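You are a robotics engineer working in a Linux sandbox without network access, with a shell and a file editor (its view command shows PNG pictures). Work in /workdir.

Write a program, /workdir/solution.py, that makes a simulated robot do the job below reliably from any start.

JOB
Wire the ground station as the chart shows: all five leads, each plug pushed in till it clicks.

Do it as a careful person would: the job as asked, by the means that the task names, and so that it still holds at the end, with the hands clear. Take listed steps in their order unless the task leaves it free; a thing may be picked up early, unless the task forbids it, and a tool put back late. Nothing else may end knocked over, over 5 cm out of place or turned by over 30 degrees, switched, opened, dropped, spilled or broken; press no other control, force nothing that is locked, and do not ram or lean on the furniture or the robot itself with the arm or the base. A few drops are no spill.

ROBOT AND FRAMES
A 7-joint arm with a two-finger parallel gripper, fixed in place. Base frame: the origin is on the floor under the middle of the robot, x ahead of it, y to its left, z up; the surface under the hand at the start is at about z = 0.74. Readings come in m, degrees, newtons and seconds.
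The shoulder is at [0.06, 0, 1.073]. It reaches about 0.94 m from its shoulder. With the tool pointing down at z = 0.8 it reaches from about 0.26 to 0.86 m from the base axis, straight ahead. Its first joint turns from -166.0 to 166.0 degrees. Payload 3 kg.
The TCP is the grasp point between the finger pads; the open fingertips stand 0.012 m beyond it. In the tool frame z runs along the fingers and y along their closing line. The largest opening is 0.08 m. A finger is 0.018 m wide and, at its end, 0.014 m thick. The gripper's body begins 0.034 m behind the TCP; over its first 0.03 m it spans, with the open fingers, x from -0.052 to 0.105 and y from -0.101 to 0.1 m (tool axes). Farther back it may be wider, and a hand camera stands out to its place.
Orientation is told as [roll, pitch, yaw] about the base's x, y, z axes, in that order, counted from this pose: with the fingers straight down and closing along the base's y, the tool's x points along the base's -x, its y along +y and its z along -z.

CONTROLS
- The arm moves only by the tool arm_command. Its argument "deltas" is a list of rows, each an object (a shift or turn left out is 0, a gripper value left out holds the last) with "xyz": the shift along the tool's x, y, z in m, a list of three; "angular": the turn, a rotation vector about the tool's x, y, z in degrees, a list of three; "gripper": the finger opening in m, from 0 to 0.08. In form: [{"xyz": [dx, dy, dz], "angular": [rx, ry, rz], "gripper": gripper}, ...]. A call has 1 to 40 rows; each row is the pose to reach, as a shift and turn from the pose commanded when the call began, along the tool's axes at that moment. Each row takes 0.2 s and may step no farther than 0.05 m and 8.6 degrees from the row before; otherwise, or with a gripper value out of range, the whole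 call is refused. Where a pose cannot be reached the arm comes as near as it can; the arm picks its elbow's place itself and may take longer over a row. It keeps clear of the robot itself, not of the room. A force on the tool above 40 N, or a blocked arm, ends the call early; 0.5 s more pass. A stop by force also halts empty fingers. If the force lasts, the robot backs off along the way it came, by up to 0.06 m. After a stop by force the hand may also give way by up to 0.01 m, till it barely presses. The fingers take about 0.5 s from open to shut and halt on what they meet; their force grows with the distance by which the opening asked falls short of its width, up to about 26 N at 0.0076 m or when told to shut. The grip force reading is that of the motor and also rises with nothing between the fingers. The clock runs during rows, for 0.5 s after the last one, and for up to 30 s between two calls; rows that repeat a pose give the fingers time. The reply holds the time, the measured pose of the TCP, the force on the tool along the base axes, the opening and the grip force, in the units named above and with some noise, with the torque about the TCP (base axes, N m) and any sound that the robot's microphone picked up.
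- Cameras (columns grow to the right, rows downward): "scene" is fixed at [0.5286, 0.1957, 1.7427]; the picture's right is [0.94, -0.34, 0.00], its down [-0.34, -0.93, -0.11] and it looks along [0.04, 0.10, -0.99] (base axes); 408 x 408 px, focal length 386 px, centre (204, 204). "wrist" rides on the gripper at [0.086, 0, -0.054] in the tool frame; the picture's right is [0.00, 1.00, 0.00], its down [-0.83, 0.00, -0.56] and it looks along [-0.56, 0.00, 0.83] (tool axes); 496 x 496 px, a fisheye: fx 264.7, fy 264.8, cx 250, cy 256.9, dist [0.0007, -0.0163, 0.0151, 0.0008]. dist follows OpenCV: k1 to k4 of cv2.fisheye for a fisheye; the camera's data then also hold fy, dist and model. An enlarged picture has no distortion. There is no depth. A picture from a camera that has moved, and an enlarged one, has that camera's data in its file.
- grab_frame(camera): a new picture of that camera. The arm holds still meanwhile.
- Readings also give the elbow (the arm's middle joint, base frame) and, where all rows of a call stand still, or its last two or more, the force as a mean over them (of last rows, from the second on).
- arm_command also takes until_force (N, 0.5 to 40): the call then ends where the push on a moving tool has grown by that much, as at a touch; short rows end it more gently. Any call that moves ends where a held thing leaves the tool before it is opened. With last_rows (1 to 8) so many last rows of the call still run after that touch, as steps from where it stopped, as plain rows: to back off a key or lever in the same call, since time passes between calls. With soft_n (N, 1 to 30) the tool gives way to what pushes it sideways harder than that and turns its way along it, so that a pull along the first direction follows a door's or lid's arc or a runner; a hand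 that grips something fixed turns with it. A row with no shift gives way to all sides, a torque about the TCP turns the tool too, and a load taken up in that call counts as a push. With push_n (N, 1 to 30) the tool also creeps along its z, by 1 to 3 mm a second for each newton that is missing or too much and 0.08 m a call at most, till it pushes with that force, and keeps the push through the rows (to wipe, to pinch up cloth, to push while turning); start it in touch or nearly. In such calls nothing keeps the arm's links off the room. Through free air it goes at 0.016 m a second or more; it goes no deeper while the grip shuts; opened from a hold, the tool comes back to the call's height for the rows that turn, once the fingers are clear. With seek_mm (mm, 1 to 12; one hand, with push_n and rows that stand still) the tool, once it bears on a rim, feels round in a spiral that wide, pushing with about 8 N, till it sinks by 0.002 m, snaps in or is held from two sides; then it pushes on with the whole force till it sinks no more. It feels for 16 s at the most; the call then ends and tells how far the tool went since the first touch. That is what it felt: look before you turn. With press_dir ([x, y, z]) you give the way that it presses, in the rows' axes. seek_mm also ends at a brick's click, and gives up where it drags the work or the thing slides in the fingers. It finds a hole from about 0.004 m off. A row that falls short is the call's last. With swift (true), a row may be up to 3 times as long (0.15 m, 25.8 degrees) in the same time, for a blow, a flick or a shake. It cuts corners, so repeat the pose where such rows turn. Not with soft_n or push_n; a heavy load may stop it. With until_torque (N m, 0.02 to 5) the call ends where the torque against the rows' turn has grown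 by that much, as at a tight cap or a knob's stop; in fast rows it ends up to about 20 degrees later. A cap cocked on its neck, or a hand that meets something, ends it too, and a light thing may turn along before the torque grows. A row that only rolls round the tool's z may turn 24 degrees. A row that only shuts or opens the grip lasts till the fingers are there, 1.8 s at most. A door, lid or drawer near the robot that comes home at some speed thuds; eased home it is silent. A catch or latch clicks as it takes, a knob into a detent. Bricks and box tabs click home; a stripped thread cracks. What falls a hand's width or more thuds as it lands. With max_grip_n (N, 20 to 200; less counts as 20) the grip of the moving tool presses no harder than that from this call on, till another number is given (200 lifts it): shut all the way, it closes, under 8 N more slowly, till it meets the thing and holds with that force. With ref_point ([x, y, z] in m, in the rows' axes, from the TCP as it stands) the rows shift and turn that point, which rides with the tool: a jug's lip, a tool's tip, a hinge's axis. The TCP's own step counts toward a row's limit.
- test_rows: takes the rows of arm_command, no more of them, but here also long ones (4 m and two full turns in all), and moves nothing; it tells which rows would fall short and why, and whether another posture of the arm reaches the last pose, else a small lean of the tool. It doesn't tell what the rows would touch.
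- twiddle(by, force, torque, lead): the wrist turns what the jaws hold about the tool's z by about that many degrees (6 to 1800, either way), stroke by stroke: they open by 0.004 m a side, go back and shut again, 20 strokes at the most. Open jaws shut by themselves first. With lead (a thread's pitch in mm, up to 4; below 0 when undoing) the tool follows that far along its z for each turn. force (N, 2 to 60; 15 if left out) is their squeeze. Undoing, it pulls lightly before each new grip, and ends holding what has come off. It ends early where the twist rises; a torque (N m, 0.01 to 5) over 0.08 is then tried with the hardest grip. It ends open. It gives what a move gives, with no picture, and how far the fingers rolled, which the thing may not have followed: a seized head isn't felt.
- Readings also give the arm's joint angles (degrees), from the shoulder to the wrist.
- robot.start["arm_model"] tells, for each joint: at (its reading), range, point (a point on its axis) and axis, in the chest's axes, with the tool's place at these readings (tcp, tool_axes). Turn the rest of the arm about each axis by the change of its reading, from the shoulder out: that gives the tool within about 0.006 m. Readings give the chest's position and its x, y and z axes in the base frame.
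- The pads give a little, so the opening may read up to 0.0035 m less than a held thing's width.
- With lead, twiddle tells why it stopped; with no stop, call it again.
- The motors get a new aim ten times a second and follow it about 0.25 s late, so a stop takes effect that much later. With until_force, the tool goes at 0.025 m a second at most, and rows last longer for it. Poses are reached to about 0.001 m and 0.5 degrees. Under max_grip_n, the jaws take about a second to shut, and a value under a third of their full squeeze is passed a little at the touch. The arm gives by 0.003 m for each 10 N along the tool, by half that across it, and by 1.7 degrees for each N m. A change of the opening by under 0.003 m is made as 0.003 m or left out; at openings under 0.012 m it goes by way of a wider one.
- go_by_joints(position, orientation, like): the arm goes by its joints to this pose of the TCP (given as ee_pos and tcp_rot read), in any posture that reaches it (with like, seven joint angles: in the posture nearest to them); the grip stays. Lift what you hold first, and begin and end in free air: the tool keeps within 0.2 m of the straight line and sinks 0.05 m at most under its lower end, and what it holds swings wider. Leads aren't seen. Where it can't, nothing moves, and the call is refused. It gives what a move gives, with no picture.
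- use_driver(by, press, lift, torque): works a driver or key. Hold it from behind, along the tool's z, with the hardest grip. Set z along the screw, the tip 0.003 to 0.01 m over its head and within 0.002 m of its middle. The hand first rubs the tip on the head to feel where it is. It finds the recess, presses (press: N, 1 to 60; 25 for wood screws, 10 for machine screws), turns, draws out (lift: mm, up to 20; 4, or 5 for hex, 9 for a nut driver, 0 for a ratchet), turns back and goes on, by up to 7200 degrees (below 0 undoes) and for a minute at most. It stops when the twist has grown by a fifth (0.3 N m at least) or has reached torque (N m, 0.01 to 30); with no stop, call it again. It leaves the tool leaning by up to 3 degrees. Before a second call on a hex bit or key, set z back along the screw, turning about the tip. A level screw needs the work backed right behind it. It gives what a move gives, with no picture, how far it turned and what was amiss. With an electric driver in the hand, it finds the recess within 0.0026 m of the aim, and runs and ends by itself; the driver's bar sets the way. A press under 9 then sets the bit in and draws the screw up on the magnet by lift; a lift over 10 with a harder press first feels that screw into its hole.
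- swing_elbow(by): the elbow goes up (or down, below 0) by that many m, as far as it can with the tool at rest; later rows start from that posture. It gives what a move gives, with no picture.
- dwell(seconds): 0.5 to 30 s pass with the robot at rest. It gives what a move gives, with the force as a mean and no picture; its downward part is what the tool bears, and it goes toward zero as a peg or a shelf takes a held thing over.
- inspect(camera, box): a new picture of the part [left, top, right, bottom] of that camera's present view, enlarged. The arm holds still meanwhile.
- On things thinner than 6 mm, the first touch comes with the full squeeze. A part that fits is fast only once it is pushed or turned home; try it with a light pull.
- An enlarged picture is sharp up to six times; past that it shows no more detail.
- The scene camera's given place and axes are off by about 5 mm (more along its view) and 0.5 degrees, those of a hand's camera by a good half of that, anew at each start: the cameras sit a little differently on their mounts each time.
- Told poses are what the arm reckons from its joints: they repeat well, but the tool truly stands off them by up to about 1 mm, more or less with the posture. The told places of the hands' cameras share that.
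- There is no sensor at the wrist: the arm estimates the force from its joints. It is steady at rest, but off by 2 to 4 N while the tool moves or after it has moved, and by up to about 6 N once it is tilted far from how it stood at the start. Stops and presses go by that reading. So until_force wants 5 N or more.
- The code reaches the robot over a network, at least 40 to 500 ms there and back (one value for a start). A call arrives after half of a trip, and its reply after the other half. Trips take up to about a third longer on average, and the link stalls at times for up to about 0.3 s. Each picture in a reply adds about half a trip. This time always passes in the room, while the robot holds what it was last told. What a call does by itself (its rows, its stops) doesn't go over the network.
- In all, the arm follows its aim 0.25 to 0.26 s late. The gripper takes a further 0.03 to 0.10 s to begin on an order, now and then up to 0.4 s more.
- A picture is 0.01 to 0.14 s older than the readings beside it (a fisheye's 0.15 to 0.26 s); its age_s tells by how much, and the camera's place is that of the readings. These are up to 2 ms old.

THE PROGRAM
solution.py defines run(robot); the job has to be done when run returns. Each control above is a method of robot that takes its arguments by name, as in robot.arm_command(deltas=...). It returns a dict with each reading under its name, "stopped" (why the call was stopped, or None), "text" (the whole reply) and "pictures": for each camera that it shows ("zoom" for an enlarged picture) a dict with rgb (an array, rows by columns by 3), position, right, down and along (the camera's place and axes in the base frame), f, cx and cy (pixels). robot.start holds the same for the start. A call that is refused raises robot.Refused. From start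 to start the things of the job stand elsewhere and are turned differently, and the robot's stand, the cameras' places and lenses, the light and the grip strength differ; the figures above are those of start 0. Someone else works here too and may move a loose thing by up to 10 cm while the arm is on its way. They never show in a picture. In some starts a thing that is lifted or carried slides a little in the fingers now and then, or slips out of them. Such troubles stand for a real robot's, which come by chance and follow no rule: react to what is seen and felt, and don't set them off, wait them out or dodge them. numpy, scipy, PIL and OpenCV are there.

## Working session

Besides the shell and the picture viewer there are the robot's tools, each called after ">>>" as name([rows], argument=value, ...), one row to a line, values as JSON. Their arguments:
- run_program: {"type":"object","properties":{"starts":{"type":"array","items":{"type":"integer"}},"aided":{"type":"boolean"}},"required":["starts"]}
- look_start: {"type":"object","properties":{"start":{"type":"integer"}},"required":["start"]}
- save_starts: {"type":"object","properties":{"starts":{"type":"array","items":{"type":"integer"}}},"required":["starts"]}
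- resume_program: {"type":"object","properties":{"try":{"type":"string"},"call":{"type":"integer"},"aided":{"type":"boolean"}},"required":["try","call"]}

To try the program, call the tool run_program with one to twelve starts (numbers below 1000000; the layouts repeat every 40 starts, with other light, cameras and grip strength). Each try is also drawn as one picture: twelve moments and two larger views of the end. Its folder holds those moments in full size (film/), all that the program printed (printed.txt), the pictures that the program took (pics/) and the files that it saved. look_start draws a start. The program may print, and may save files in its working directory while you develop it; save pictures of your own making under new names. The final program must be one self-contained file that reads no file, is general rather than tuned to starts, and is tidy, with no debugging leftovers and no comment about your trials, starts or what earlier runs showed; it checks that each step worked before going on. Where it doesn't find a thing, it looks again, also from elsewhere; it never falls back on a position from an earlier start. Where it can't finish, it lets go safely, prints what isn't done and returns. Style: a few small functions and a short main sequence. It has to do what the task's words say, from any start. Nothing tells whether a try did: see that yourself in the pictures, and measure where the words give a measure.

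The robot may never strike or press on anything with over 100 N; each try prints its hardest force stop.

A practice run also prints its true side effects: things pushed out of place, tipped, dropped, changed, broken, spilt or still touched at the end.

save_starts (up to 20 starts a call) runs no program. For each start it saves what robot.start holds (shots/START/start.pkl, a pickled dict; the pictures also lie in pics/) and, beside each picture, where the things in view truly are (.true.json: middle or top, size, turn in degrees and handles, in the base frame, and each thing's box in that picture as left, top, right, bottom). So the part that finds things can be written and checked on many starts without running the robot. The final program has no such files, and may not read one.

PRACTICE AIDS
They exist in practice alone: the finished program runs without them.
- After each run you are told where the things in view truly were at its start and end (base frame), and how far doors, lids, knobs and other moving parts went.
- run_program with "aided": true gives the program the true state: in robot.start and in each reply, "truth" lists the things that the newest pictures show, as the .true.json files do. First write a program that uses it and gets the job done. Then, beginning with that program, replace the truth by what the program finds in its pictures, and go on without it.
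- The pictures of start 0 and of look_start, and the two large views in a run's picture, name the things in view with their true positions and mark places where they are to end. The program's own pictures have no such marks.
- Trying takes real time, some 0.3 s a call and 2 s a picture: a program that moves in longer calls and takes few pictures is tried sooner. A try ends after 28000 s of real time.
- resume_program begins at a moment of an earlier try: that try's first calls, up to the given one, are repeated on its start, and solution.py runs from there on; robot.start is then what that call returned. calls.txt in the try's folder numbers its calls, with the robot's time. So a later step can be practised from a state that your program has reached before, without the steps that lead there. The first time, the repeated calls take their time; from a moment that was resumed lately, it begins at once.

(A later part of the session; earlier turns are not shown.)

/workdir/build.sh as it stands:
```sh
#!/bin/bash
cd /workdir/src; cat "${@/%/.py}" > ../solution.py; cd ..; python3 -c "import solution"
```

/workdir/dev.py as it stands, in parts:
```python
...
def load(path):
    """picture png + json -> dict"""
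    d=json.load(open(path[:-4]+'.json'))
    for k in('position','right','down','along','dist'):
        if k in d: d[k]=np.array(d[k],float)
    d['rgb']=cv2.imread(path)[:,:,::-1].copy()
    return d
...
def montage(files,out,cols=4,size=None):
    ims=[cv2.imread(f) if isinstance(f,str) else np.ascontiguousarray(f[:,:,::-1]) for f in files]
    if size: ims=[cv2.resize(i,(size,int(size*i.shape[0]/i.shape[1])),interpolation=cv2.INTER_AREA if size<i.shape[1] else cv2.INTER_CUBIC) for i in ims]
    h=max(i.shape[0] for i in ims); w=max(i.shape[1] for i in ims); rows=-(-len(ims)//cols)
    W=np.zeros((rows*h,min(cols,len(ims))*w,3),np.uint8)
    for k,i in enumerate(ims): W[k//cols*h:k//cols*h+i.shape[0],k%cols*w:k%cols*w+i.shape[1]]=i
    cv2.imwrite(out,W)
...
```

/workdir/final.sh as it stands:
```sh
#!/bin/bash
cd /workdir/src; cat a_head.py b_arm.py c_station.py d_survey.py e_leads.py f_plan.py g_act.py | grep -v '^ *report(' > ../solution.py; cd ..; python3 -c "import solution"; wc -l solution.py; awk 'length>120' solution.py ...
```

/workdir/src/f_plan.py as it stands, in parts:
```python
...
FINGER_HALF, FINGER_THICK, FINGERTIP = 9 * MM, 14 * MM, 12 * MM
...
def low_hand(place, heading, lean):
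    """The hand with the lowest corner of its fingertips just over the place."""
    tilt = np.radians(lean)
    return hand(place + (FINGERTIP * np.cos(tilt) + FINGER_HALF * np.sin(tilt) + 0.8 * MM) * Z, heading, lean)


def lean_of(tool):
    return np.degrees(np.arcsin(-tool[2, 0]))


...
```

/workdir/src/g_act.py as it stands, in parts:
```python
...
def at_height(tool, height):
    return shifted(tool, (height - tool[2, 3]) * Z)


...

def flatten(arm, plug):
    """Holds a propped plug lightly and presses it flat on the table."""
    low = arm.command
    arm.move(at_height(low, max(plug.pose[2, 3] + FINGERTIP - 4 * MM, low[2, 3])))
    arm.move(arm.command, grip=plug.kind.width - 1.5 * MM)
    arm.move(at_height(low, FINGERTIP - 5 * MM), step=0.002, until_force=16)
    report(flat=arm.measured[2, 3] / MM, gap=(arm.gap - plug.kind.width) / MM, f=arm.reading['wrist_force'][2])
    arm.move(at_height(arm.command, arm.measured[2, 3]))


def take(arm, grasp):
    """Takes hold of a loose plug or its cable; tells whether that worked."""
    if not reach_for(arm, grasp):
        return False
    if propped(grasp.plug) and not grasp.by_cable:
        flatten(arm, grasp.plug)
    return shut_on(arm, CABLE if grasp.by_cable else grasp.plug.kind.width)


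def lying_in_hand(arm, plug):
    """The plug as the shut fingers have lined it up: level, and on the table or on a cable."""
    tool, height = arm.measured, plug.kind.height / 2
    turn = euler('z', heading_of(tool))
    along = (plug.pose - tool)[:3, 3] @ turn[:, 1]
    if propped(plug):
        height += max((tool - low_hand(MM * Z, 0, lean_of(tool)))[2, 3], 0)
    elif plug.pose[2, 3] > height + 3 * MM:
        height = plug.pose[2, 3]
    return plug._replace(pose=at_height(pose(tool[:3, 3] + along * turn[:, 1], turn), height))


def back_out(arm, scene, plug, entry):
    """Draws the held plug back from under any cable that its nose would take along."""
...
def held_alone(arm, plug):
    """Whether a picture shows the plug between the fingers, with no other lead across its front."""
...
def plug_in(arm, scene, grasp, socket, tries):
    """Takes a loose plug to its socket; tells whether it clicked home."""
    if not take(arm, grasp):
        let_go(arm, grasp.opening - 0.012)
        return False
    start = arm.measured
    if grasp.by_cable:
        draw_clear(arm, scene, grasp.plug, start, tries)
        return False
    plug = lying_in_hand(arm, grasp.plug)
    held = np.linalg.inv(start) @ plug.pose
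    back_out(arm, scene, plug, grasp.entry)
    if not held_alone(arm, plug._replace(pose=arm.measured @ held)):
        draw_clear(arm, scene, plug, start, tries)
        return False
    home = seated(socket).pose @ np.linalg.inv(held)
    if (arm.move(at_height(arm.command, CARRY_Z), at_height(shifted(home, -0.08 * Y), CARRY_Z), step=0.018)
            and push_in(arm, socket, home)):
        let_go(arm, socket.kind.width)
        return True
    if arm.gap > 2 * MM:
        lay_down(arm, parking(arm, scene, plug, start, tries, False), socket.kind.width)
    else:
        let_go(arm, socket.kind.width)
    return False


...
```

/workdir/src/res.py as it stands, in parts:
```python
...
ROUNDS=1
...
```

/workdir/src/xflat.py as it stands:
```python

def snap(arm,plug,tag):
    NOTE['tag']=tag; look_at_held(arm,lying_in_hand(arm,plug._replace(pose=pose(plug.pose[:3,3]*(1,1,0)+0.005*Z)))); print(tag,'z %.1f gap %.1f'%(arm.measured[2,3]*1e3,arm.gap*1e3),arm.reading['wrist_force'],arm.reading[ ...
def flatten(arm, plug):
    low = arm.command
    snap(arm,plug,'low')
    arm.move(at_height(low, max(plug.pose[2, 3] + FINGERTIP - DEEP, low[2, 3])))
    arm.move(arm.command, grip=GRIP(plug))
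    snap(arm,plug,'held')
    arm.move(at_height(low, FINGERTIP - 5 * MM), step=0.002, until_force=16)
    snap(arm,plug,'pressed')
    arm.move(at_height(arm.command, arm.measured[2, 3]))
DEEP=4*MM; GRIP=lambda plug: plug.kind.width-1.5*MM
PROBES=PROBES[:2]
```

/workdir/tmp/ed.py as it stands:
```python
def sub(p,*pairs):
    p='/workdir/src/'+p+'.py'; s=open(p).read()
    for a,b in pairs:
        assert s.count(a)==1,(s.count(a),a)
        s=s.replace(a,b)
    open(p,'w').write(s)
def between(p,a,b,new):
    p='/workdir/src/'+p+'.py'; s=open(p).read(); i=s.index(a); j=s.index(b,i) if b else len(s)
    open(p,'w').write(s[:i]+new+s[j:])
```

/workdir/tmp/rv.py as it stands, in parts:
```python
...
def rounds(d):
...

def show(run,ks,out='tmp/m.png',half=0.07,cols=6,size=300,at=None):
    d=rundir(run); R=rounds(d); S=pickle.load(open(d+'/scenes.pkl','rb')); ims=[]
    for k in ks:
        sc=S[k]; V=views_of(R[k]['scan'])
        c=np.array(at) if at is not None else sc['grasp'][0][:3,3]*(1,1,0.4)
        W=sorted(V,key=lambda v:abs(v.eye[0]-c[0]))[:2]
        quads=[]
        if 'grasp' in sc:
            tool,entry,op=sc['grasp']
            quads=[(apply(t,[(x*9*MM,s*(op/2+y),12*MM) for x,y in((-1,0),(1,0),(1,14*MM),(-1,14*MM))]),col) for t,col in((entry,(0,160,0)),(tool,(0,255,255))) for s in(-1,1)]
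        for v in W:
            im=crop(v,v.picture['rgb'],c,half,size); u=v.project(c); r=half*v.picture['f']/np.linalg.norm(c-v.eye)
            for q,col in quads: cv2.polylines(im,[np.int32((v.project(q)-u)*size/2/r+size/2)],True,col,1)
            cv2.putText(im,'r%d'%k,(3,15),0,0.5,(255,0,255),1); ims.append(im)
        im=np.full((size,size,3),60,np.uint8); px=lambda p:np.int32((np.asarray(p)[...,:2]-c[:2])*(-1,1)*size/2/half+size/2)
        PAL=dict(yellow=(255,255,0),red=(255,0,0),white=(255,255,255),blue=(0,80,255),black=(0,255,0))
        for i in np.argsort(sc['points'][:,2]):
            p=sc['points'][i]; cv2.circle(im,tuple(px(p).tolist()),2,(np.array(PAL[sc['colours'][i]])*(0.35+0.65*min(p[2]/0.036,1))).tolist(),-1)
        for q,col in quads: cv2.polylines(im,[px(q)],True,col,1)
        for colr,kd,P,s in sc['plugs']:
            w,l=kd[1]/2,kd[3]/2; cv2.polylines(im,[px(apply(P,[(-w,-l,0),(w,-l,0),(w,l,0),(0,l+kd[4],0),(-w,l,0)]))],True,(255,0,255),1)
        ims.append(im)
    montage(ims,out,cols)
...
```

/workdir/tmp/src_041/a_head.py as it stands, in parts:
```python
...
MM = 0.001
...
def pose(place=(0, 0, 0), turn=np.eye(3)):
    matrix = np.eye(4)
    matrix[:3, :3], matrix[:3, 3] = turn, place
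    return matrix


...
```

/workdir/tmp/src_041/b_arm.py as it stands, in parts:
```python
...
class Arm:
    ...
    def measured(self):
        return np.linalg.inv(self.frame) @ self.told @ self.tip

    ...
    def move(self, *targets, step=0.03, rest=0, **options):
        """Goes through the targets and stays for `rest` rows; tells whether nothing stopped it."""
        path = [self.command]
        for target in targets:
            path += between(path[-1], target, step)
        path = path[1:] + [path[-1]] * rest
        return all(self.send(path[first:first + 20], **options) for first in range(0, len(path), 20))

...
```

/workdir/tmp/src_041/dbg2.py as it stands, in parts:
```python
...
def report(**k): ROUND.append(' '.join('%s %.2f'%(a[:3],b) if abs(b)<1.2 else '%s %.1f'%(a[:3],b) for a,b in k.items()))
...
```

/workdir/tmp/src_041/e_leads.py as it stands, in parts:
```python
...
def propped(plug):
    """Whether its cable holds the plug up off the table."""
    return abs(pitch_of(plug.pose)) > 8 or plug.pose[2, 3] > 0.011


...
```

>>> resume_program(try="044_start188", call=686)

```text
start 188: the program ran to its end; ended at 1116 s after 70 calls; force stops 0; side effects: none; picture: runs/045_start188/film.png
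truly, at the start (base frame, m): yellow lead middle [0.597, 0.06, 0.742]; yellow lead plug middle [0.694, 0.084, 0.745], turned -90.0 degrees; yellow lead plug middle [0.694, 0.035, 0.745], turned -90.0 degrees; red lead middle [0.646, -0.012, 0.742]; red lead plug middle [0.76, 0.016, 0.745], turned -88.0 degrees; red lead plug middle [0.762, -0.032, 0.745], turned -88.0 degrees; white lead middle [0.579, -0.035, 0.743]; white lead plug middle [0.679, -0.016, 0.744], turned -93.0 degrees; white lead plug middle [0.676, -0.064, 0.744], turned -93.0 degrees; blue lead middle [0.639, -0.257, 0.744]; blue lead plug middle [0.744, -0.203, 0.745], turned -75.0 degrees; blue lead plug middle [0.754, -0.25, 0.745], turned -76.0 degrees; black lead middle [0.637, -0.32, 0.744]; black lead plug middle [0.733, -0.308, 0.745], turned -95.0 degrees; black lead plug middle [0.73, -0.352, 0.745], turned -95.0 degrees
truly, at the end (base frame, m): yellow lead middle [0.711, 0.071, 0.759]; yellow lead plug middle [0.804, 0.118, 0.776], turned -90.0 degrees; yellow lead plug middle [0.804, 0.018, 0.776], turned -90.0 degrees; red lead middle [0.697, -0.026, 0.759]; red lead plug middle [0.801, 0.072, 0.776], turned -89.0 degrees; red lead plug middle [0.801, -0.126, 0.776], turned -90.0 degrees; white lead middle [0.71, -0.1, 0.763]; white lead plug middle [0.803, -0.028, 0.776], turned -90.0 degrees; white lead plug middle [0.802, -0.173, 0.776], turned -90.0 degrees; blue lead middle [0.702, -0.182, 0.757]; blue lead plug middle [0.801, -0.074, 0.776], turned -90.0 degrees; blue lead plug middle [0.801, -0.28, 0.776], turned -90.0 degrees; black lead middle [0.711, -0.302, 0.764]; black lead plug middle [0.708, -0.376, 0.753], turned 142.0 degrees; black lead plug middle [0.801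, -0.331, 0.776], turned -91.0 degrees; wiring chart middle [1.101, -0.11, 0.888], turned -105.0 degrees
low z 12.9 gap 16.8 [0.5, -1.0, -0.6] 0.2
held z 20.8 gap 10.8 [-0.8, -2.2, -0.6] 4.2
pressed z 12.9 gap 10.6 [-2.9, 1.6, 9.7] 4.3
r0 n15 7 bla (499,-125,12) h-80 s0.86 c1.1 p-32 a-2 | dz 0.2 F-0 gap -1.2 | own 0.96 oth 0.00 sag 0.00 dep -5.5 pus -4.5 sag 0.00 dep -6.5 pus -3.7 park (500,-109) --
Not done: the black lead is not plugged into power unit 12 V OUT.
9 of 10 plugs have clicked home.
rounds 1 cal 0 0.00 outs [1.0, 0.8, 1.2, 0.6, 0.8, 1.0, 0.1, inf, 0.6, 3.3] real 132
```

```bash
cd /workdir && cat > tmp/t_k7.py <<'E'
from rv import *
ims=[]
for run in sys.argv[1:]:
    R=rounds(run); o=R[0]['other'][:6]
    for l in (o+[None]*6)[:6]:
        if l is None: ims.append(np.zeros((260,260,3),np.uint8)); continue
        im=load(l['file'])['rgb']; im=cv2.resize(im,(260,260)); cv2.putText(im,'%s %d gap %.1f'%(run,l['n'],l['gap']*1e3),(3,15),0,0.5,(255,0,255),1); ims.append(im)
montage(ims,'tmp/m.png',6)
E
sed -i 's/^DEEP=.*/DEEP=4*MM; GRIP=lambda plug: 0/' src/xflat.py; ./build.sh a_head b_arm c_station d_survey e_leads f_plan g_act dbg dbg2 verbose res xflat
```

```text
(no output)
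```

>>> resume_program(try="044_start188", call=686)

```text
start 188: the program ran to its end; ended at 1119 s after 72 calls; force stops 0; side effects: none; picture: runs/046_start188/film.png
truly, at the start (base frame, m): yellow lead middle [0.597, 0.06, 0.742]; yellow lead plug middle [0.694, 0.084, 0.745], turned -90.0 degrees; yellow lead plug middle [0.694, 0.035, 0.745], turned -90.0 degrees; red lead middle [0.646, -0.012, 0.742]; red lead plug middle [0.76, 0.016, 0.745], turned -88.0 degrees; red lead plug middle [0.762, -0.032, 0.745], turned -88.0 degrees; white lead middle [0.579, -0.035, 0.743]; white lead plug middle [0.679, -0.016, 0.744], turned -93.0 degrees; white lead plug middle [0.676, -0.064, 0.744], turned -93.0 degrees; blue lead middle [0.639, -0.257, 0.744]; blue lead plug middle [0.744, -0.203, 0.745], turned -75.0 degrees; blue lead plug middle [0.754, -0.25, 0.745], turned -76.0 degrees; black lead middle [0.637, -0.32, 0.744]; black lead plug middle [0.733, -0.308, 0.745], turned -95.0 degrees; black lead plug middle [0.73, -0.352, 0.745], turned -95.0 degrees
truly, at the end (base frame, m): yellow lead middle [0.711, 0.071, 0.759]; yellow lead plug middle [0.804, 0.118, 0.776], turned -90.0 degrees; yellow lead plug middle [0.804, 0.018, 0.776], turned -90.0 degrees; red lead middle [0.697, -0.026, 0.759]; red lead plug middle [0.801, 0.072, 0.776], turned -89.0 degrees; red lead plug middle [0.801, -0.126, 0.776], turned -90.0 degrees; white lead middle [0.71, -0.1, 0.763]; white lead plug middle [0.803, -0.028, 0.776], turned -90.0 degrees; white lead plug middle [0.802, -0.173, 0.776], turned -90.0 degrees; blue lead middle [0.702, -0.182, 0.757]; blue lead plug middle [0.801, -0.074, 0.776], turned -90.0 degrees; blue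 lead plug middle [0.801, -0.28, 0.776], turned -90.0 degrees; black lead middle [0.709, -0.301, 0.764]; black lead plug middle [0.688, -0.37, 0.756], turned 143.0 degrees; black lead plug middle [0.801, -0.331, 0.776], turned -91.0 degrees; wiring chart middle [1.101, -0.11, 0.888], turned -105.0 degrees
low z 12.7 gap 16.8 [-0.7, -1.4, 0.0] 0.1
held z 19.9 gap 10.1 [1.1, -1.4, -1.2] 42.7
pressed z 19.8 gap 10.1 [0.8, -1.6, 0.2] 43.1
r0 n15 7 bla (498,-126,12) h-81 s0.89 c0.5 p-28 a-3 | dz 7.1 F2 gap -0.9 | own 0.68 oth 0.00 sag 0.00 dep -6.6 pus -6.9 sag 0.00 dep -6.2 pus -5.7 park (490,-139) --
Not done: the black lead is not plugged into power unit 12 V OUT.
9 of 10 plugs have clicked home.
rounds 1 cal 0 0.00 outs [1.0, 1.2, 1.2, 0.4, 0.6, 1.0, 0.2, inf, 0.5, 1.8] real 117
```

```bash
cd /workdir && ./py tmp/t_k7.py 45 46
```

```text
(no output)
```

View /workdir/tmp/m.png

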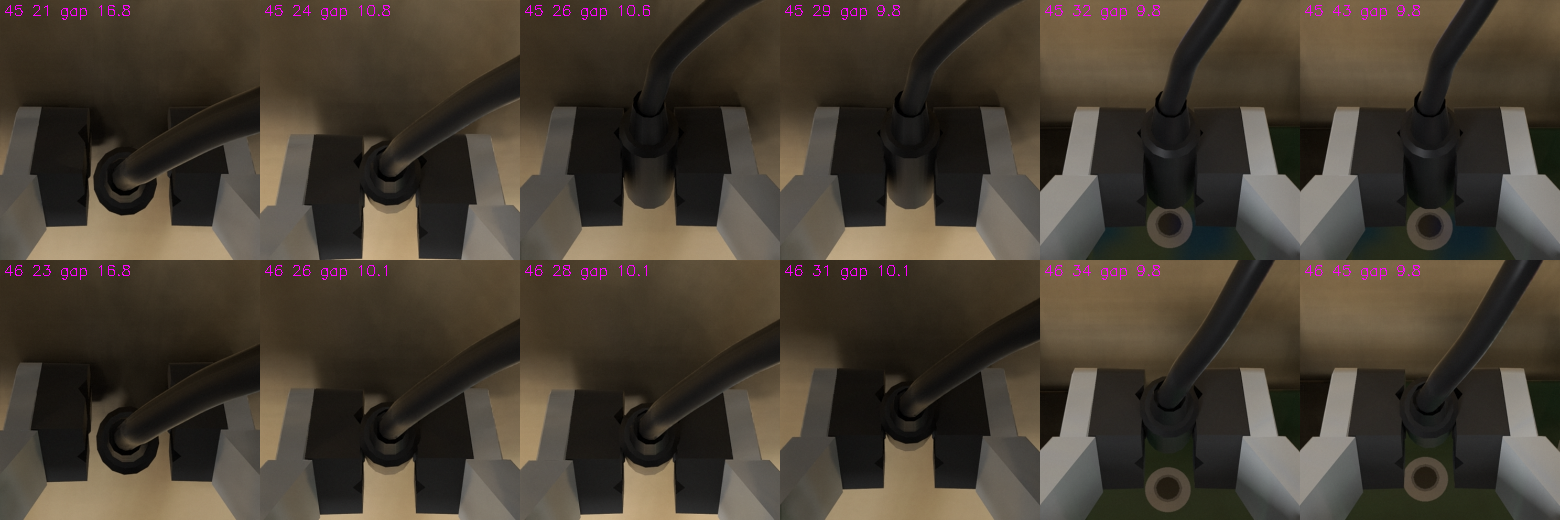

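```bash
cd /workdir/tmp && cat > e4.py <<'E'
from ed import *
sub('g_act',('''    low = arm.command
    arm.move(at_height(low, max(plug.pose[2, 3] + FINGERTIP - 4 * MM, low[2, 3])))
''','''    low = arm.command
    on_its_nose = 3 * MM - (plug.kind.body / 2 + plug.kind.nose + 3 * MM) * plug.pose[2, 1]
    arm.move(at_height(low, max(max(plug.pose[2, 3], on_its_nose) + FINGERTIP - 4 * MM, low[2, 3])))
'''))
E
python3 e4.py; cd ..; cat > src/xflat.py <<'E'

PROBES=PROBES[:3]; ROUNDS=2
E
./build.sh a_head b_arm c_station d_survey e_leads f_plan g_act dbg dbg2 verbose res xflat
```

```text
(no output)
```

>>> resume_program(try="044_start188", call=686)

```text
start 188: the program ran to its end; ended at 1169 s after 109 calls; force stops 0; side effects: none; picture: runs/047_start188/film.png
truly, at the start (base frame, m): yellow lead middle [0.597, 0.06, 0.742]; yellow lead plug middle [0.694, 0.084, 0.745], turned -90.0 degrees; yellow lead plug middle [0.694, 0.035, 0.745], turned -90.0 degrees; red lead middle [0.646, -0.012, 0.742]; red lead plug middle [0.76, 0.016, 0.745], turned -88.0 degrees; red lead plug middle [0.762, -0.032, 0.745], turned -88.0 degrees; white lead middle [0.579, -0.035, 0.743]; white lead plug middle [0.679, -0.016, 0.744], turned -93.0 degrees; white lead plug middle [0.676, -0.064, 0.744], turned -93.0 degrees; blue lead middle [0.639, -0.257, 0.744]; blue lead plug middle [0.744, -0.203, 0.745], turned -75.0 degrees; blue lead plug middle [0.754, -0.25, 0.745], turned -76.0 degrees; black lead middle [0.637, -0.32, 0.744]; black lead plug middle [0.733, -0.308, 0.745], turned -95.0 degrees; black lead plug middle [0.73, -0.352, 0.745], turned -95.0 degrees
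truly, at the end (base frame, m): yellow lead middle [0.711, 0.071, 0.759]; yellow lead plug middle [0.804, 0.118, 0.776], turned -90.0 degrees; yellow lead plug middle [0.804, 0.018, 0.776], turned -90.0 degrees; red lead middle [0.698, -0.026, 0.759]; red lead plug middle [0.801, 0.072, 0.776], turned -90.0 degrees; red lead plug middle [0.801, -0.127, 0.776], turned -89.0 degrees; white lead middle [0.71, -0.1, 0.763]; white lead plug middle [0.803, -0.028, 0.776], turned -90.0 degrees; white lead plug middle [0.802, -0.173, 0.776], turned -90.0 degrees; blue lead middle [0.701, -0.181, 0.758]; blue lead plug middle [0.801, -0.074, 0.776], turned -90.0 degrees; blue lead plug middle [0.801, -0.28, 0.776], turned -90.0 degrees; black lead middle [0.716, -0.259, 0.761]; black lead plug middle [0.801, -0.219, 0.776], turned -86.0 degrees; black lead plug middle [0.801, -0.332, 0.776], turned -90.0 degrees; wiring chart middle [1.101, -0.11, 0.888], turned -105.0 degrees
r0 n15 7 bla (499,-125,11) h-80 s0.86 c1.1 p-29 a-3 fla 12.9 gap -0.40 f 1.7 | dz 0.2 F0 gap -1.2 | own 0.97 oth 0.00 sag 0.00 dep -5.5 pus 3.6 OK
r1 n52 PRESS 5 out 1.0 pus -0.52 OK
r1 n52 PRESS 7 out 1.2 pus 0.55 OK
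r1 n52 PRESS 1 out 1.5 pus 2.9 OK
r1 n52 PRESS 9 out 1.5 pus -0.10 OK
10 of 10 plugs have clicked home.
rounds 5 cal 0 0.00 outs [1.0, 1.5, 1.5, 0.5, 0.5, 1.5, 0.5, 1.0, 1.0, 1.8] real 189
```

```bash
cd /workdir && ./py tmp/t_k7.py 47
```

```text
(no output)
```

View /workdir/tmp/m.png

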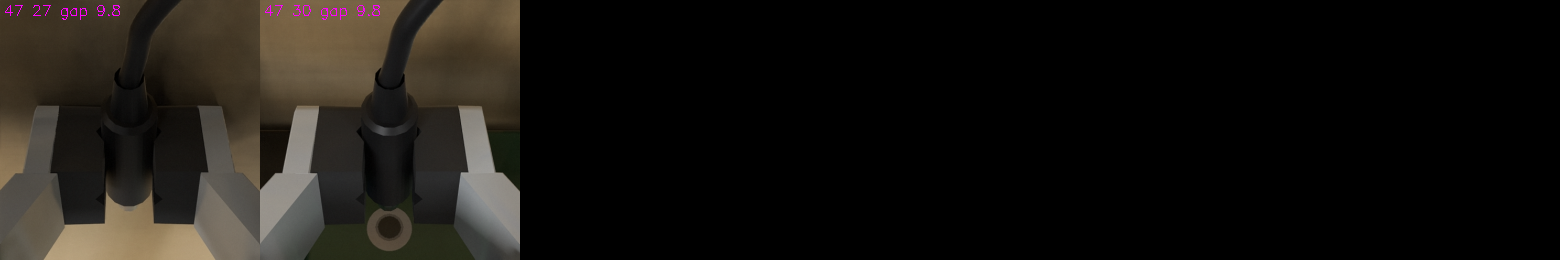

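```bash
cd /workdir && grep -h " fla " runs/03[4-9]_*/lines.txt runs/04[0-4]_*/lines.txt | grep -v "^r[2-5][0-9] .* 6 whi" | python3 -c "
import sys,re
for l in sys.stdin:
    m=re.search(r'\d (\w\w\w) \(\S+,(\S+)\).*?(?: p(-?\d+))? a-?\d.*fla (\S+) gap',l)
    print(m.group(1),'z',m.group(2),'p',m.group(3),'fla',m.group(4),'probes',l.count('sag'),'MISS' if 'MISS' in l else '', l.strip()[-2:],end=' | ')
"
```

```text
blu z 10 p -13 fla 12.9 probes 0 MISS -- | bla z 5 p 10 fla 12.8 probes 4  -- | bla z 6 p 10 fla 12.3 probes 1  OK | whi z 6 p -17 fla 12.8 probes 7  -- | whi z 8 p -12 fla 12.4 probes 1  OK | blu z 9 p -10 fla 12.9 probes 1  OK | red z 11 p 9 fla 12.9 probes 0 MISS -- | red z 13 p -7 fla 19.9 probes 7  -- | yel z 7 p 9 fla 12.8 probes 1  OK | bla z 8 p -16 fla 16.4 probes 0  -- | blu z 9 p -12 fla 13.0 probes 1  OK | whi z 15 p 24 fla 12.4 probes 0 MISS -- | whi z 14 p 22 fla 13.3 probes 0 MISS -- | bla z 7 p -15 fla 12.2 probes 4  OK | blu z 9 p -12 fla 12.7 probes 1  OK | yel z 7 p 10 fla 12.6 probes 2  OK | yel z 7 p -13 fla 12.6 probes 2  OK | red z 10 p -16 fla 15.8 probes 7  -- | red z 10 p -20 fla 12.6 probes 1  OK | bla z 8 p -12 fla 15.6 probes 0  -- | bla z 7 p -9 fla 12.5 probes 1  OK | red z 10 p -20 fla 12.2 probes 1  OK | bla z 9 p -22 fla 15.4 probes 7  -- | bla z 11 p -25 fla 13.2 probes 7  -- | bla z 14 p -38 fla 18.3 probes 7  -- | bla z 13 p -32 fla 13.0 probes 7  -- | bla z 14 p -35 fla 13.0 probes 4  -- | bla z 9 p -24 fla 13.2 probes 1  -- | 
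```

```bash
cd /workdir/tmp && cat > e5.py <<'E'
from ed import *
between('g_act','def flatten(','def take(','''def off_the_table(arm):
    """How far the fingertips stand above their lowest grasp."""
    return (arm.measured - low_hand(0 * Z, 0, lean_of(arm.measured)))[2, 3]


def flatten(arm, plug):
    """Holds a propped plug lightly and presses it flat on the table."""
    low = arm.command
    on_its_nose = 3 * MM - (plug.kind.body / 2 + plug.kind.nose + 3 * MM) * plug.pose[2, 1]
    arm.move(at_height(low, max(max(plug.pose[2, 3], on_its_nose) + FINGERTIP - 4 * MM, low[2, 3])))
    arm.move(arm.command, grip=plug.kind.width - 1.5 * MM)
    for force in (16, 20, 24):
        arm.move(at_height(low, FINGERTIP - 5 * MM), step=0.002, until_force=force)
        report(flat=arm.measured[2, 3] / MM, gap=(arm.gap - plug.kind.width) / MM, f=arm.reading['wrist_force'][2])
        if off_the_table(arm) < 1.5 * MM:
            break
    arm.move(at_height(arm.command, arm.measured[2, 3]))


''')
sub('g_act',('''    if propped(plug):
        height += max((tool - low_hand(MM * Z, 0, lean_of(tool)))[2, 3], 0)
    elif plug.pose[2, 3] > height + 3 * MM:
''','''    if plug.pose[2, 3] > height + 3 * MM and not propped(plug):
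'''),
('''    held = np.linalg.inv(start) @ plug.pose
    back_out(arm, scene, plug, grasp.entry)
    if not held_alone(''','''    held = np.linalg.inv(start) @ plug.pose
    aslant = propped(grasp.plug) and off_the_table(arm) > 2 * MM
    back_out(arm, scene, plug, grasp.entry)
    if aslant or not held_alone('''))
E
python3 e5.py; cd ..; ./build.sh a_head b_arm c_station d_survey e_leads f_plan g_act dbg dbg2 verbose res xflat
```

```text
(no output)
```

>>> resume_program(try="044_start188", call=795)

```text
start 188: the program ran to its end; ended at 1324 s after 119 calls; force stops 0; side effects: none; picture: runs/048_start188/film.png
truly, at the start (base frame, m): yellow lead middle [0.597, 0.06, 0.742]; yellow lead plug middle [0.694, 0.084, 0.745], turned -90.0 degrees; yellow lead plug middle [0.694, 0.035, 0.745], turned -90.0 degrees; red lead middle [0.646, -0.012, 0.742]; red lead plug middle [0.76, 0.016, 0.745], turned -88.0 degrees; red lead plug middle [0.762, -0.032, 0.745], turned -88.0 degrees; white lead middle [0.579, -0.035, 0.743]; white lead plug middle [0.679, -0.016, 0.744], turned -93.0 degrees; white lead plug middle [0.676, -0.064, 0.744], turned -93.0 degrees; blue lead middle [0.639, -0.257, 0.744]; blue lead plug middle [0.744, -0.203, 0.745], turned -75.0 degrees; blue lead plug middle [0.754, -0.25, 0.745], turned -76.0 degrees; black lead middle [0.637, -0.32, 0.744]; black lead plug middle [0.733, -0.308, 0.745], turned -95.0 degrees; black lead plug middle [0.73, -0.352, 0.745], turned -95.0 degrees
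truly, at the end (base frame, m): yellow lead middle [0.711, 0.071, 0.759]; yellow lead plug middle [0.804, 0.118, 0.776], turned -90.0 degrees; yellow lead plug middle [0.804, 0.018, 0.776], turned -90.0 degrees; red lead middle [0.698, -0.026, 0.759]; red lead plug middle [0.801, 0.072, 0.776], turned -90.0 degrees; red lead plug middle [0.801, -0.127, 0.776], turned -90.0 degrees; white lead middle [0.71, -0.1, 0.763]; white lead plug middle [0.803, -0.028, 0.776], turned -90.0 degrees; white lead plug middle [0.802, -0.173, 0.776], turned -90.0 degrees; blue lead middle [0.701, -0.181, 0.758]; blue lead plug middle [0.801, -0.074, 0.776], turned -90.0 degrees; blue lead plug middle [0.801, -0.28, 0.776], turned -90.0 degrees; black lead middle [0.714, -0.265, 0.76]; black lead plug middle [0.801, -0.219, 0.776], turned -89.0 degrees; black lead plug middle [0.801, -0.332, 0.776], turned -90.0 degrees; wiring chart middle [1.101, -0.11, 0.888], turned -105.0 degrees
r0 n15 7 bla (477,-157,16) h-136 s0.77 c4.4 p-40 a0 m20 fla 13.1 gap -0.90 f 12.0 | dz 0.3 F3 gap -1.4 | own 0.98 oth 0.00 sag 0.00 dep -7.4 pus 5.3 OK
r2 n64 PRESS 7 out 0.8 pus 0.36 OK
r2 n64 PRESS 5 out 1.0 pus 0.96 OK
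r2 n64 PRESS 1 out 1.2 pus 1.4 OK
r2 n64 PRESS 9 out 5.2 pus 0.90 OK
10 of 10 plugs have clicked home.
rounds 5 cal 0 0.00 outs [1.8, 1.0, 1.8, 0.7, 0.5, 1.2, 0.5, 1.8, 0.9, 0.8] real 176
```

>>> resume_program(try="044_start188", call=580)

```text
start 188: the program ran to its end; ended at 1049 s after 138 calls; force stops 0; side effects: none; picture: runs/049_start188/film.png
truly, at the start (base frame, m): yellow lead middle [0.597, 0.06, 0.742]; yellow lead plug middle [0.694, 0.084, 0.745], turned -90.0 degrees; yellow lead plug middle [0.694, 0.035, 0.745], turned -90.0 degrees; red lead middle [0.646, -0.012, 0.742]; red lead plug middle [0.76, 0.016, 0.745], turned -88.0 degrees; red lead plug middle [0.762, -0.032, 0.745], turned -88.0 degrees; white lead middle [0.579, -0.035, 0.743]; white lead plug middle [0.679, -0.016, 0.744], turned -93.0 degrees; white lead plug middle [0.676, -0.064, 0.744], turned -93.0 degrees; blue lead middle [0.639, -0.257, 0.744]; blue lead plug middle [0.744, -0.203, 0.745], turned -75.0 degrees; blue lead plug middle [0.754, -0.25, 0.745], turned -76.0 degrees; black lead middle [0.637, -0.32, 0.744]; black lead plug middle [0.733, -0.308, 0.745], turned -95.0 degrees; black lead plug middle [0.73, -0.352, 0.745], turned -95.0 degrees
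truly, at the end (base frame, m): yellow lead middle [0.711, 0.071, 0.759]; yellow lead plug middle [0.804, 0.118, 0.776], turned -90.0 degrees; yellow lead plug middle [0.804, 0.018, 0.776], turned -90.0 degrees; red lead middle [0.698, -0.026, 0.759]; red lead plug middle [0.801, 0.072, 0.776], turned -90.0 degrees; red lead plug middle [0.801, -0.127, 0.775], turned -90.0 degrees; white lead middle [0.71, -0.1, 0.763]; white lead plug middle [0.803, -0.028, 0.776], turned -90.0 degrees; white lead plug middle [0.802, -0.173, 0.776], turned -90.0 degrees; blue lead middle [0.702, -0.181, 0.758]; blue lead plug middle [0.801, -0.074, 0.776], turned -90.0 degrees; blue lead plug middle [0.801, -0.28, 0.776], turned -90.0 degrees; black lead middle [0.717, -0.256, 0.762]; black lead plug middle [0.801, -0.219, 0.776], turned 86.0 degrees; black lead plug middle [0.801, -0.332, 0.776], turned -90.0 degrees; wiring chart middle [1.101, -0.11, 0.888], turned -105.0 degrees
r0 n15 7 bla (480,-97,10) h-42 s0.94 c0.2 p-20 a-4 fla 13.3 gap -0.70 f 10.5 | dz 0.6 F-0 gap -1.2 | own 0.97 oth 0.00 sag 0.00 dep -7.9 sag 0.00 dep -5.7 pus 3.3 OK
r2 n73 PRESS 7 out 0.5 pus -0.35 OK
r2 n73 PRESS 5 out 1.0 pus 0.66 OK
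r2 n73 PRESS 9 out 1.0 pus 1.08 OK
r2 n73 PRESS 1 out 1.2 pus 0.27 OK
10 of 10 plugs have clicked home.
rounds 5 cal 0 0.00 outs [2.0, 2.0, 2.8, 1.4, 0.5, 2.3, 1.0, 1.2, 0.8, 0.3] real 153
```

```bash
cd /workdir && rm -rf tmp/src_049 && cp -r src tmp/src_049 && ./final.sh && cat src/d_survey.py && grep -n "report\|print\|open(" solution.py
```

```text
1179 solution.py
```

```bash
cd /workdir && wc -l solution.py && grep -n "report\|print\|open(\|truth\|pickle\|dbg\|debug" solution.py; sed -n 1,330p solution.py
```

```text
1179 solution.py
1172:            print('The ground station was not found.')
1174:        print(f'The robot refused a call: {refusal}')
1178:            print(f'Not done: the {socket.colour} lead is not plugged into {socket.name}.')
1179:    print(f'{len(clicked)} of {len(SOCKETS)} plugs have clicked home.')
"""Wires the ground station: five leads, each plug pushed into its socket till it clicks.

Lengths are in metres and angles in degrees. Past the survey, everything is planned in the
station's frame: the origin lies on the table under the first socket, x runs along the row of
boxes, y into their front and z up. A heading of 0 points straight at that front.
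"""
import copy
import itertools
import re
from collections import namedtuple

import cv2
import numpy as np
from scipy import ndimage
from scipy.optimize import least_squares
from scipy.spatial.transform import Rotation

MM = 0.001
X, Y, Z = np.eye(3)
TABLE, SHOULDER = 0.74, np.array([0.06, 0, 1.073])

# Kinds of plug: its body, its metal nose, and the white bezel of the socket that takes it.
Kind = namedtuple('Kind', 'round width height body nose nose_width nose_height bezel')
JACK = Kind(True, 10 * MM, 10 * MM, 27 * MM, 13 * MM, 3.5 * MM, 3.5 * MM, (12.2 * MM, 12.2 * MM))
BARREL = Kind(True, 11 * MM, 11 * MM, 28 * MM, 9 * MM, 5.5 * MM, 5.5 * MM, (13.2 * MM, 13.2 * MM))
USB_C = Kind(False, 13 * MM, 8 * MM, 23 * MM, 6.5 * MM, 8.3 * MM, 2.5 * MM, (15.3 * MM, 10.2 * MM))
USB_A = Kind(False, 17 * MM, 9 * MM, 27 * MM, 8.5 * MM, 12 * MM, 4.5 * MM, (19.2 * MM, 11.2 * MM))
HDMI = Kind(False, 21 * MM, 11 * MM, 29 * MM, 8.5 * MM, 14 * MM, 4.5 * MM, (23.4 * MM, 13.3 * MM))
RELIEF, CABLE = 9 * MM, 4 * MM

# The chart: each socket, its place along the row, and the lead and plug that it gets.
Socket = namedtuple('Socket', 'name x colour kind')
SOCKETS = [Socket('receiver VIDEO OUT', 0.000, 'yellow', JACK),
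           Socket('receiver 9 V IN', 0.046, 'red', BARREL),
           Socket('recorder VIDEO IN', 0.100, 'yellow', JACK),
           Socket('recorder 5 V IN', 0.146, 'white', USB_C),
           Socket('recorder SCREEN OUT', 0.192, 'blue', HDMI),
           Socket('power unit 9 V OUT', 0.245, 'red', BARREL),
           Socket('power unit 5 V OUT', 0.291, 'white', USB_A),
           Socket('power unit 12 V OUT', 0.337, 'black', BARREL),
           Socket('monitor SCREEN IN', 0.398, 'blue', HDMI),
           Socket('monitor 12 V IN', 0.450, 'black', BARREL)]
SOCKET_Z, BOX_TOP, BOX_DEPTH = 0.036, 0.062, 0.064
BOXES = {'red': (-0.025, 0.071), 'grey': (0.076, 0.216), 'green': (0.221, 0.361),
         'black': (0.366, 0.481)}


# ---------------------------------------------------------------- frames and pictures

def pose(place=(0, 0, 0), turn=np.eye(3)):
    matrix = np.eye(4)
    matrix[:3, :3], matrix[:3, 3] = turn, place
    return matrix


def euler(order, *angles):
    return Rotation.from_euler(order, np.squeeze(angles), degrees=True).as_matrix()


def apply(matrix, points):
    return np.asarray(points) @ matrix[:3, :3].T + matrix[:3, 3]


def yaw_of(frame):
    return np.degrees(np.arctan2(frame[1, 0], frame[0, 0]))


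def pitch_of(frame):
    return np.degrees(np.arcsin(frame[2, 1]))


def hand(place, heading=0.0, lean=0.0):
    """The tool's pose with the camera behind the fingers, which lean ahead along the heading."""
    return pose(place, euler('yz', -lean, heading + 90) @ np.diag([-1.0, 1.0, -1.0]))


def ramp(value, low, high):
    return np.clip((value - low) / (high - low), 0, 1)


class View:
    """A picture with its camera, whose told pose is corrected by `mount` and put into `frame`."""

    def __init__(self, picture, frame=np.eye(4), mount=np.eye(4)):
        self.picture = picture
        axes = np.array([picture['right'], picture['down'], picture['along']]).T
        self.camera = np.linalg.inv(frame) @ pose(picture['position'], axes) @ mount
        self.eye = self.camera[:3, 3]

    def project(self, points):
        lens = self.picture
        local = (np.asarray(points) - self.eye) @ self.camera[:3, :3]
        if lens.get('model') == 'fisheye':
            radius = np.maximum(np.hypot(local[..., 0], local[..., 1]), 1e-9)
            angle = np.minimum(np.arctan2(radius, local[..., 2]), 1.5)
            scale = angle * np.polyval([*lens['dist'][::-1], 1], angle ** 2) / radius
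        else:
            scale = 1 / np.maximum(local[..., 2], 1e-6)
        focal = np.array([lens['f'], lens.get('fy', lens['f'])])
        return local[..., :2] * scale[..., None] * focal + (lens['cx'], lens['cy'])

    def sample(self, points):
        """The colours seen at a grid of points, black where they lie outside the picture."""
        pixels = np.clip(self.project(points), -1e4, 1e4).astype(np.float32)
        return cv2.remap(self.picture['rgb'].astype(np.float32), pixels, None, cv2.INTER_LINEAR)


def grid(origin, across, columns, down, rows):
    return origin + columns[None, :, None] * across + rows[:, None, None] * down


def span(half, step):
    count = int(round(half / step))
    return np.arange(-count, count + 1) * step


# ---------------------------------------------------------------- the arm

def heading_of(tool):
    """The tool's heading, counted within the range that the wrist can turn through."""
    return (np.degrees(np.arctan2(-tool[1, 1], -tool[0, 1])) + 150) % 360 - 150


def between(start, end, step):
    """Poses from start to end, no farther apart than `step` and than a row may turn."""
    swing = heading_of(end) - heading_of(start)
    tilt = Rotation.from_matrix(start[:3, :3].T @ euler('z', -swing) @ end[:3, :3]).as_rotvec()
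    shift = end[:3, 3] - start[:3, 3]
    turn = abs(swing) + np.degrees(np.linalg.norm(tilt))
    count = max(1, int(np.ceil(max(np.linalg.norm(shift) / step, turn / 8) - 1e-6)))
    return [pose(start[:3, 3] + part * shift, euler('z', part * swing) @ start[:3, :3]
                 @ Rotation.from_rotvec(part * tilt).as_matrix())
            for part in np.arange(1, count + 1) / count]


def shifted(tool, by):
    return pose(by) @ tool


class Arm:
    """Moves the tool and takes wrist pictures, in the frame of the station."""

    def __init__(self, robot):
        self.robot, self.reading = robot, robot.start
        self.frame, self.mount, self.tip = np.eye(4), np.eye(4), np.eye(4)
        self.command = self.measured
        self.lens = robot.start['pictures']['wrist']
        self.camera = np.linalg.inv(self.command) @ View(self.lens).camera
        self.heard = []

    @property
    def told(self):
        turn = euler('xyz', self.reading['tcp_rot']) @ np.diag([-1.0, 1.0, -1.0])
        return pose(self.reading['ee_pos'], turn)

    @property
    def measured(self):
        return np.linalg.inv(self.frame) @ self.told @ self.tip

    @property
    def gap(self):
        return self.reading['finger_gap']

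    def calibrate(self, frame, mount, tip):
        """Sets the station's frame, and how the camera and the fingers are off their told poses."""
        self.command = np.linalg.inv(frame) @ self.frame @ self.command @ np.linalg.inv(self.tip) @ tip
        self.frame, self.mount, self.tip = frame, mount, tip

    def overreach(self, tool):
        """How far the wrist would lie beyond the arm's reach, and the way out from the shoulder."""
        tool = self.frame @ tool
        outward = (tool[:3, 3] - SHOULDER) * (1, 1, 0)
        outward /= np.linalg.norm(outward)
        aside = outward - (outward @ tool[:3, 2]) * tool[:3, 2]
        wrist = tool[:3, 3] - 0.207 * tool[:3, 2] - 0.088 * aside / np.linalg.norm(aside)
        return np.linalg.norm(wrist - SHOULDER) - 0.708, outward @ self.frame[:3, :3]

    def within_reach(self, tool):
        excess, outward = self.overreach(tool)
        return shifted(tool, -max(excess, 0) * outward)

    def listen(self, reply):
        """Notes the sounds of plugs: a snap as one goes home, a pop as one comes out."""
        for line in reply['text'].splitlines():
            if line.startswith('heard'):
                self.heard += re.findall('snap|pop', line)
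        return reply

    def send(self, path, grip=None, **options):
        """One call along the path; tells whether it ran to its end."""
        steps = [self.tip @ np.linalg.inv(self.command) @ point @ np.linalg.inv(self.tip) for point in path]
        rows = [{'xyz': step[:3, 3].tolist(),
                 'angular': Rotation.from_matrix(step[:3, :3]).as_rotvec(degrees=True).tolist()}
                for step in steps]
        if grip is not None:
            rows = [dict(row, gripper=float(grip)) for row in rows]
        self.reading = self.listen(self.robot.arm_command(deltas=rows, **options))
        ended = self.reading['stopped'] or 'out of reach' in self.reading['text']
        self.command = self.measured if ended else path[-1]
        return not ended

    def move(self, *targets, step=0.03, rest=0, **options):
        """Goes through the targets and stays for `rest` rows; tells whether nothing stopped it."""
        path = [self.command]
        for target in targets:
            path += between(path[-1], target, step)
        path = path[1:] + [path[-1]] * rest
        return all(self.send(path[first:first + 20], **options) for first in range(0, len(path), 20))

    def trim(self, target, within=0.3 * MM):
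        """Takes out what the tool's measured place is still off the target."""
        for _ in range(3):
            error = target[:3, 3] - self.measured[:3, 3]
            if not within < np.linalg.norm(error) < 5 * MM:
                break
            self.move(shifted(self.command, error), rest=1)

    def view(self, picture):
        return View(picture, self.frame, self.mount)

    def look(self, points):
        """An enlarged wrist picture of the given points."""
        camera = self.told @ self.camera
        lens = dict(self.lens, position=camera[:3, 3], right=camera[:3, 0], down=camera[:3, 1],
                    along=camera[:3, 2])
        pixels = self.view(lens).project(np.reshape(points, (-1, 3)))
        size = np.array(lens['rgb'].shape[1::-1]) - 1
        half = np.clip(np.ptp(pixels, axis=0).max() / 2, 42, size.min() // 2)
        middle = np.clip((pixels.min(0) + pixels.max(0)) / 2, half, size - half)
        box = [int(value) for value in (*(middle - half), *(middle + half))]
        return self.view(self.listen(self.robot.inspect(camera='wrist', box=box))['pictures']['zoom'])


def corners(centre, half):
    return np.asarray(centre) + (np.indices((2, 2, 2)).reshape(3, -1).T * 2 - 1) * half


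# ---------------------------------------------------------------- finding the station

def box_colours(rgb):
    """How much each pixel looks like the top of each of the four boxes."""
    red, green, blue = np.moveaxis(rgb, -1, 0)
    total = red + green + blue + 30
    seen = total > 45
    plain = ramp(blue / (np.maximum(red, green) + 5), 0.75, 0.9) * seen
    return {'red': ramp((red - np.maximum(green, blue)) / total, 0.15, 0.3),
            'green': ramp((green - np.maximum(red, blue)) / total, 0.02, 0.07),
            'grey': plain * ramp(total, 620, 520),
            'black': plain * ramp(total, 450, 330)}


def box_stencil(colour, yaw, step):
    """Weights that reward a box's colour on its top and punish it just behind and beside it."""
    offsets = span(0.3, step)
    local = grid(0, X, offsets, Y, offsets) @ euler('z', yaw) + (0.228, 0, 0)
    left, right = BOXES[colour]
    beyond = np.maximum(np.maximum(left - local[..., 0], local[..., 0] - right),
                        local[..., 1] - BOX_DEPTH)
    top = (beyond < 0) & (local[..., 1] > 0)
    rim = (beyond > 0) & (beyond < 0.03) & (local[..., 1] > 0)
    if colour in ('red', 'green'):
        return (top / top.sum() - 0.7 * rim / rim.sum()).astype(np.float32)
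    return (0.4 * top / top.sum()).astype(np.float32)


def find_boxes(views, centre, half, step, yaws):
    """The score and frame of the best match of the row of boxes, facing the robot."""
    points = grid(np.array([*centre[:2], TABLE + BOX_TOP]), X, span(half, step), Y, span(half, step))
    looks = [box_colours(view.sample(points)) for view in views]
    maps = {colour: np.mean([look[colour] for look in looks], 0, np.float32) for colour in BOXES}
    best = (0, None)
    for yaw in yaws:
        turn = euler('z', yaw)
        score = sum(cv2.filter2D(maps[colour], -1, box_stencil(colour, yaw, step),
                                 borderType=cv2.BORDER_CONSTANT) for colour in BOXES)
        score[points @ turn[:, 1] < 0.3] = 0
        if score.max() > best[0]:
            middle = points[np.unravel_index(score.argmax(), score.shape)]
            best = (score.max(), pose(middle - turn @ (0.228, 0, BOX_TOP), turn))
    return best


# A known point, on the station or (with the tool's pose) on the hand, and where a picture shows it.
Sighting = namedtuple('Sighting', 'point tool picture pixel')
PAD_CORNER = np.array([9, 9.4, 9.7]) * MM


def mouth(socket):
    return np.array([socket.x, 0, SOCKET_Z])


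def bezel_match(view, socket, reach, step):
    """How well the socket's white bezel fits at each shift within `reach` on the boxes' front."""
    width, height = socket.kind.bezel
    across, down = span(width / 2 + 2 * MM, step)[None], span(height / 2 + 2 * MM, step)[:, None]
    outside = (np.hypot(across, down) - width / 2 if socket.kind.round
               else np.maximum(abs(across) - width / 2, abs(down) - height / 2))
    bezel = ramp(outside, 0.3 * MM, -0.3 * MM) * ramp(outside, -3.6 * MM, -2.8 * MM)
    front = view.sample(grid(mouth(socket), X, span(across.max() + reach, step),
                             Z, span(down.max() + reach, step)))
    return cv2.matchTemplate(front.min(2), bezel.astype(np.float32), cv2.TM_CCOEFF_NORMED)


def peak(score, step):
    """Where a map of shifts along x and z peaks, between its cells."""
    row, column = np.clip(np.unravel_index(score.argmax(), score.shape), 1, len(score) - 2)
    fine = [0.5 * (a - c) / min(a - 2 * b + c, -1e-6)
            for a, b, c in (score[row, column - 1:column + 2], score[row - 1:row + 2, column])]
    across, up = (np.array([column, row]) + np.clip(fine, -1, 1) - len(score) // 2) * step
    return across * X + up * Z


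def sight_sockets(view, sockets, reach):
    """A sighting of each of the sockets whose bezel shows clearly."""
    shift = peak(sum(np.maximum(bezel_match(view, socket, reach, 0.5 * MM), 0) ** 2
                     for socket in sockets), 0.5 * MM)
    near = copy.copy(view)
    near.eye = view.eye - shift
    scores = [(socket, bezel_match(near, socket, 4 * MM, 0.2 * MM)) for socket in sockets]
    return [Sighting(mouth(socket), None, view.picture,
                     near.project(mouth(socket) + peak(score, 0.2 * MM)))
            for socket, score in scores if score.max() > 0.78]


def sight_fingers(arm, gap):
    """Sightings of the corners at the fingertips where the dark pads meet the white fingers."""
    arm.move(arm.command, rest=3, grip=gap)
    tool, step, sightings = arm.told, 0.2 * MM, []
    tips = corners(PAD_CORNER * (1, 0, 1), (0, gap / 2 + 0.024, 0.012))
    picture = arm.look(apply(arm.measured, tips)).picture
```

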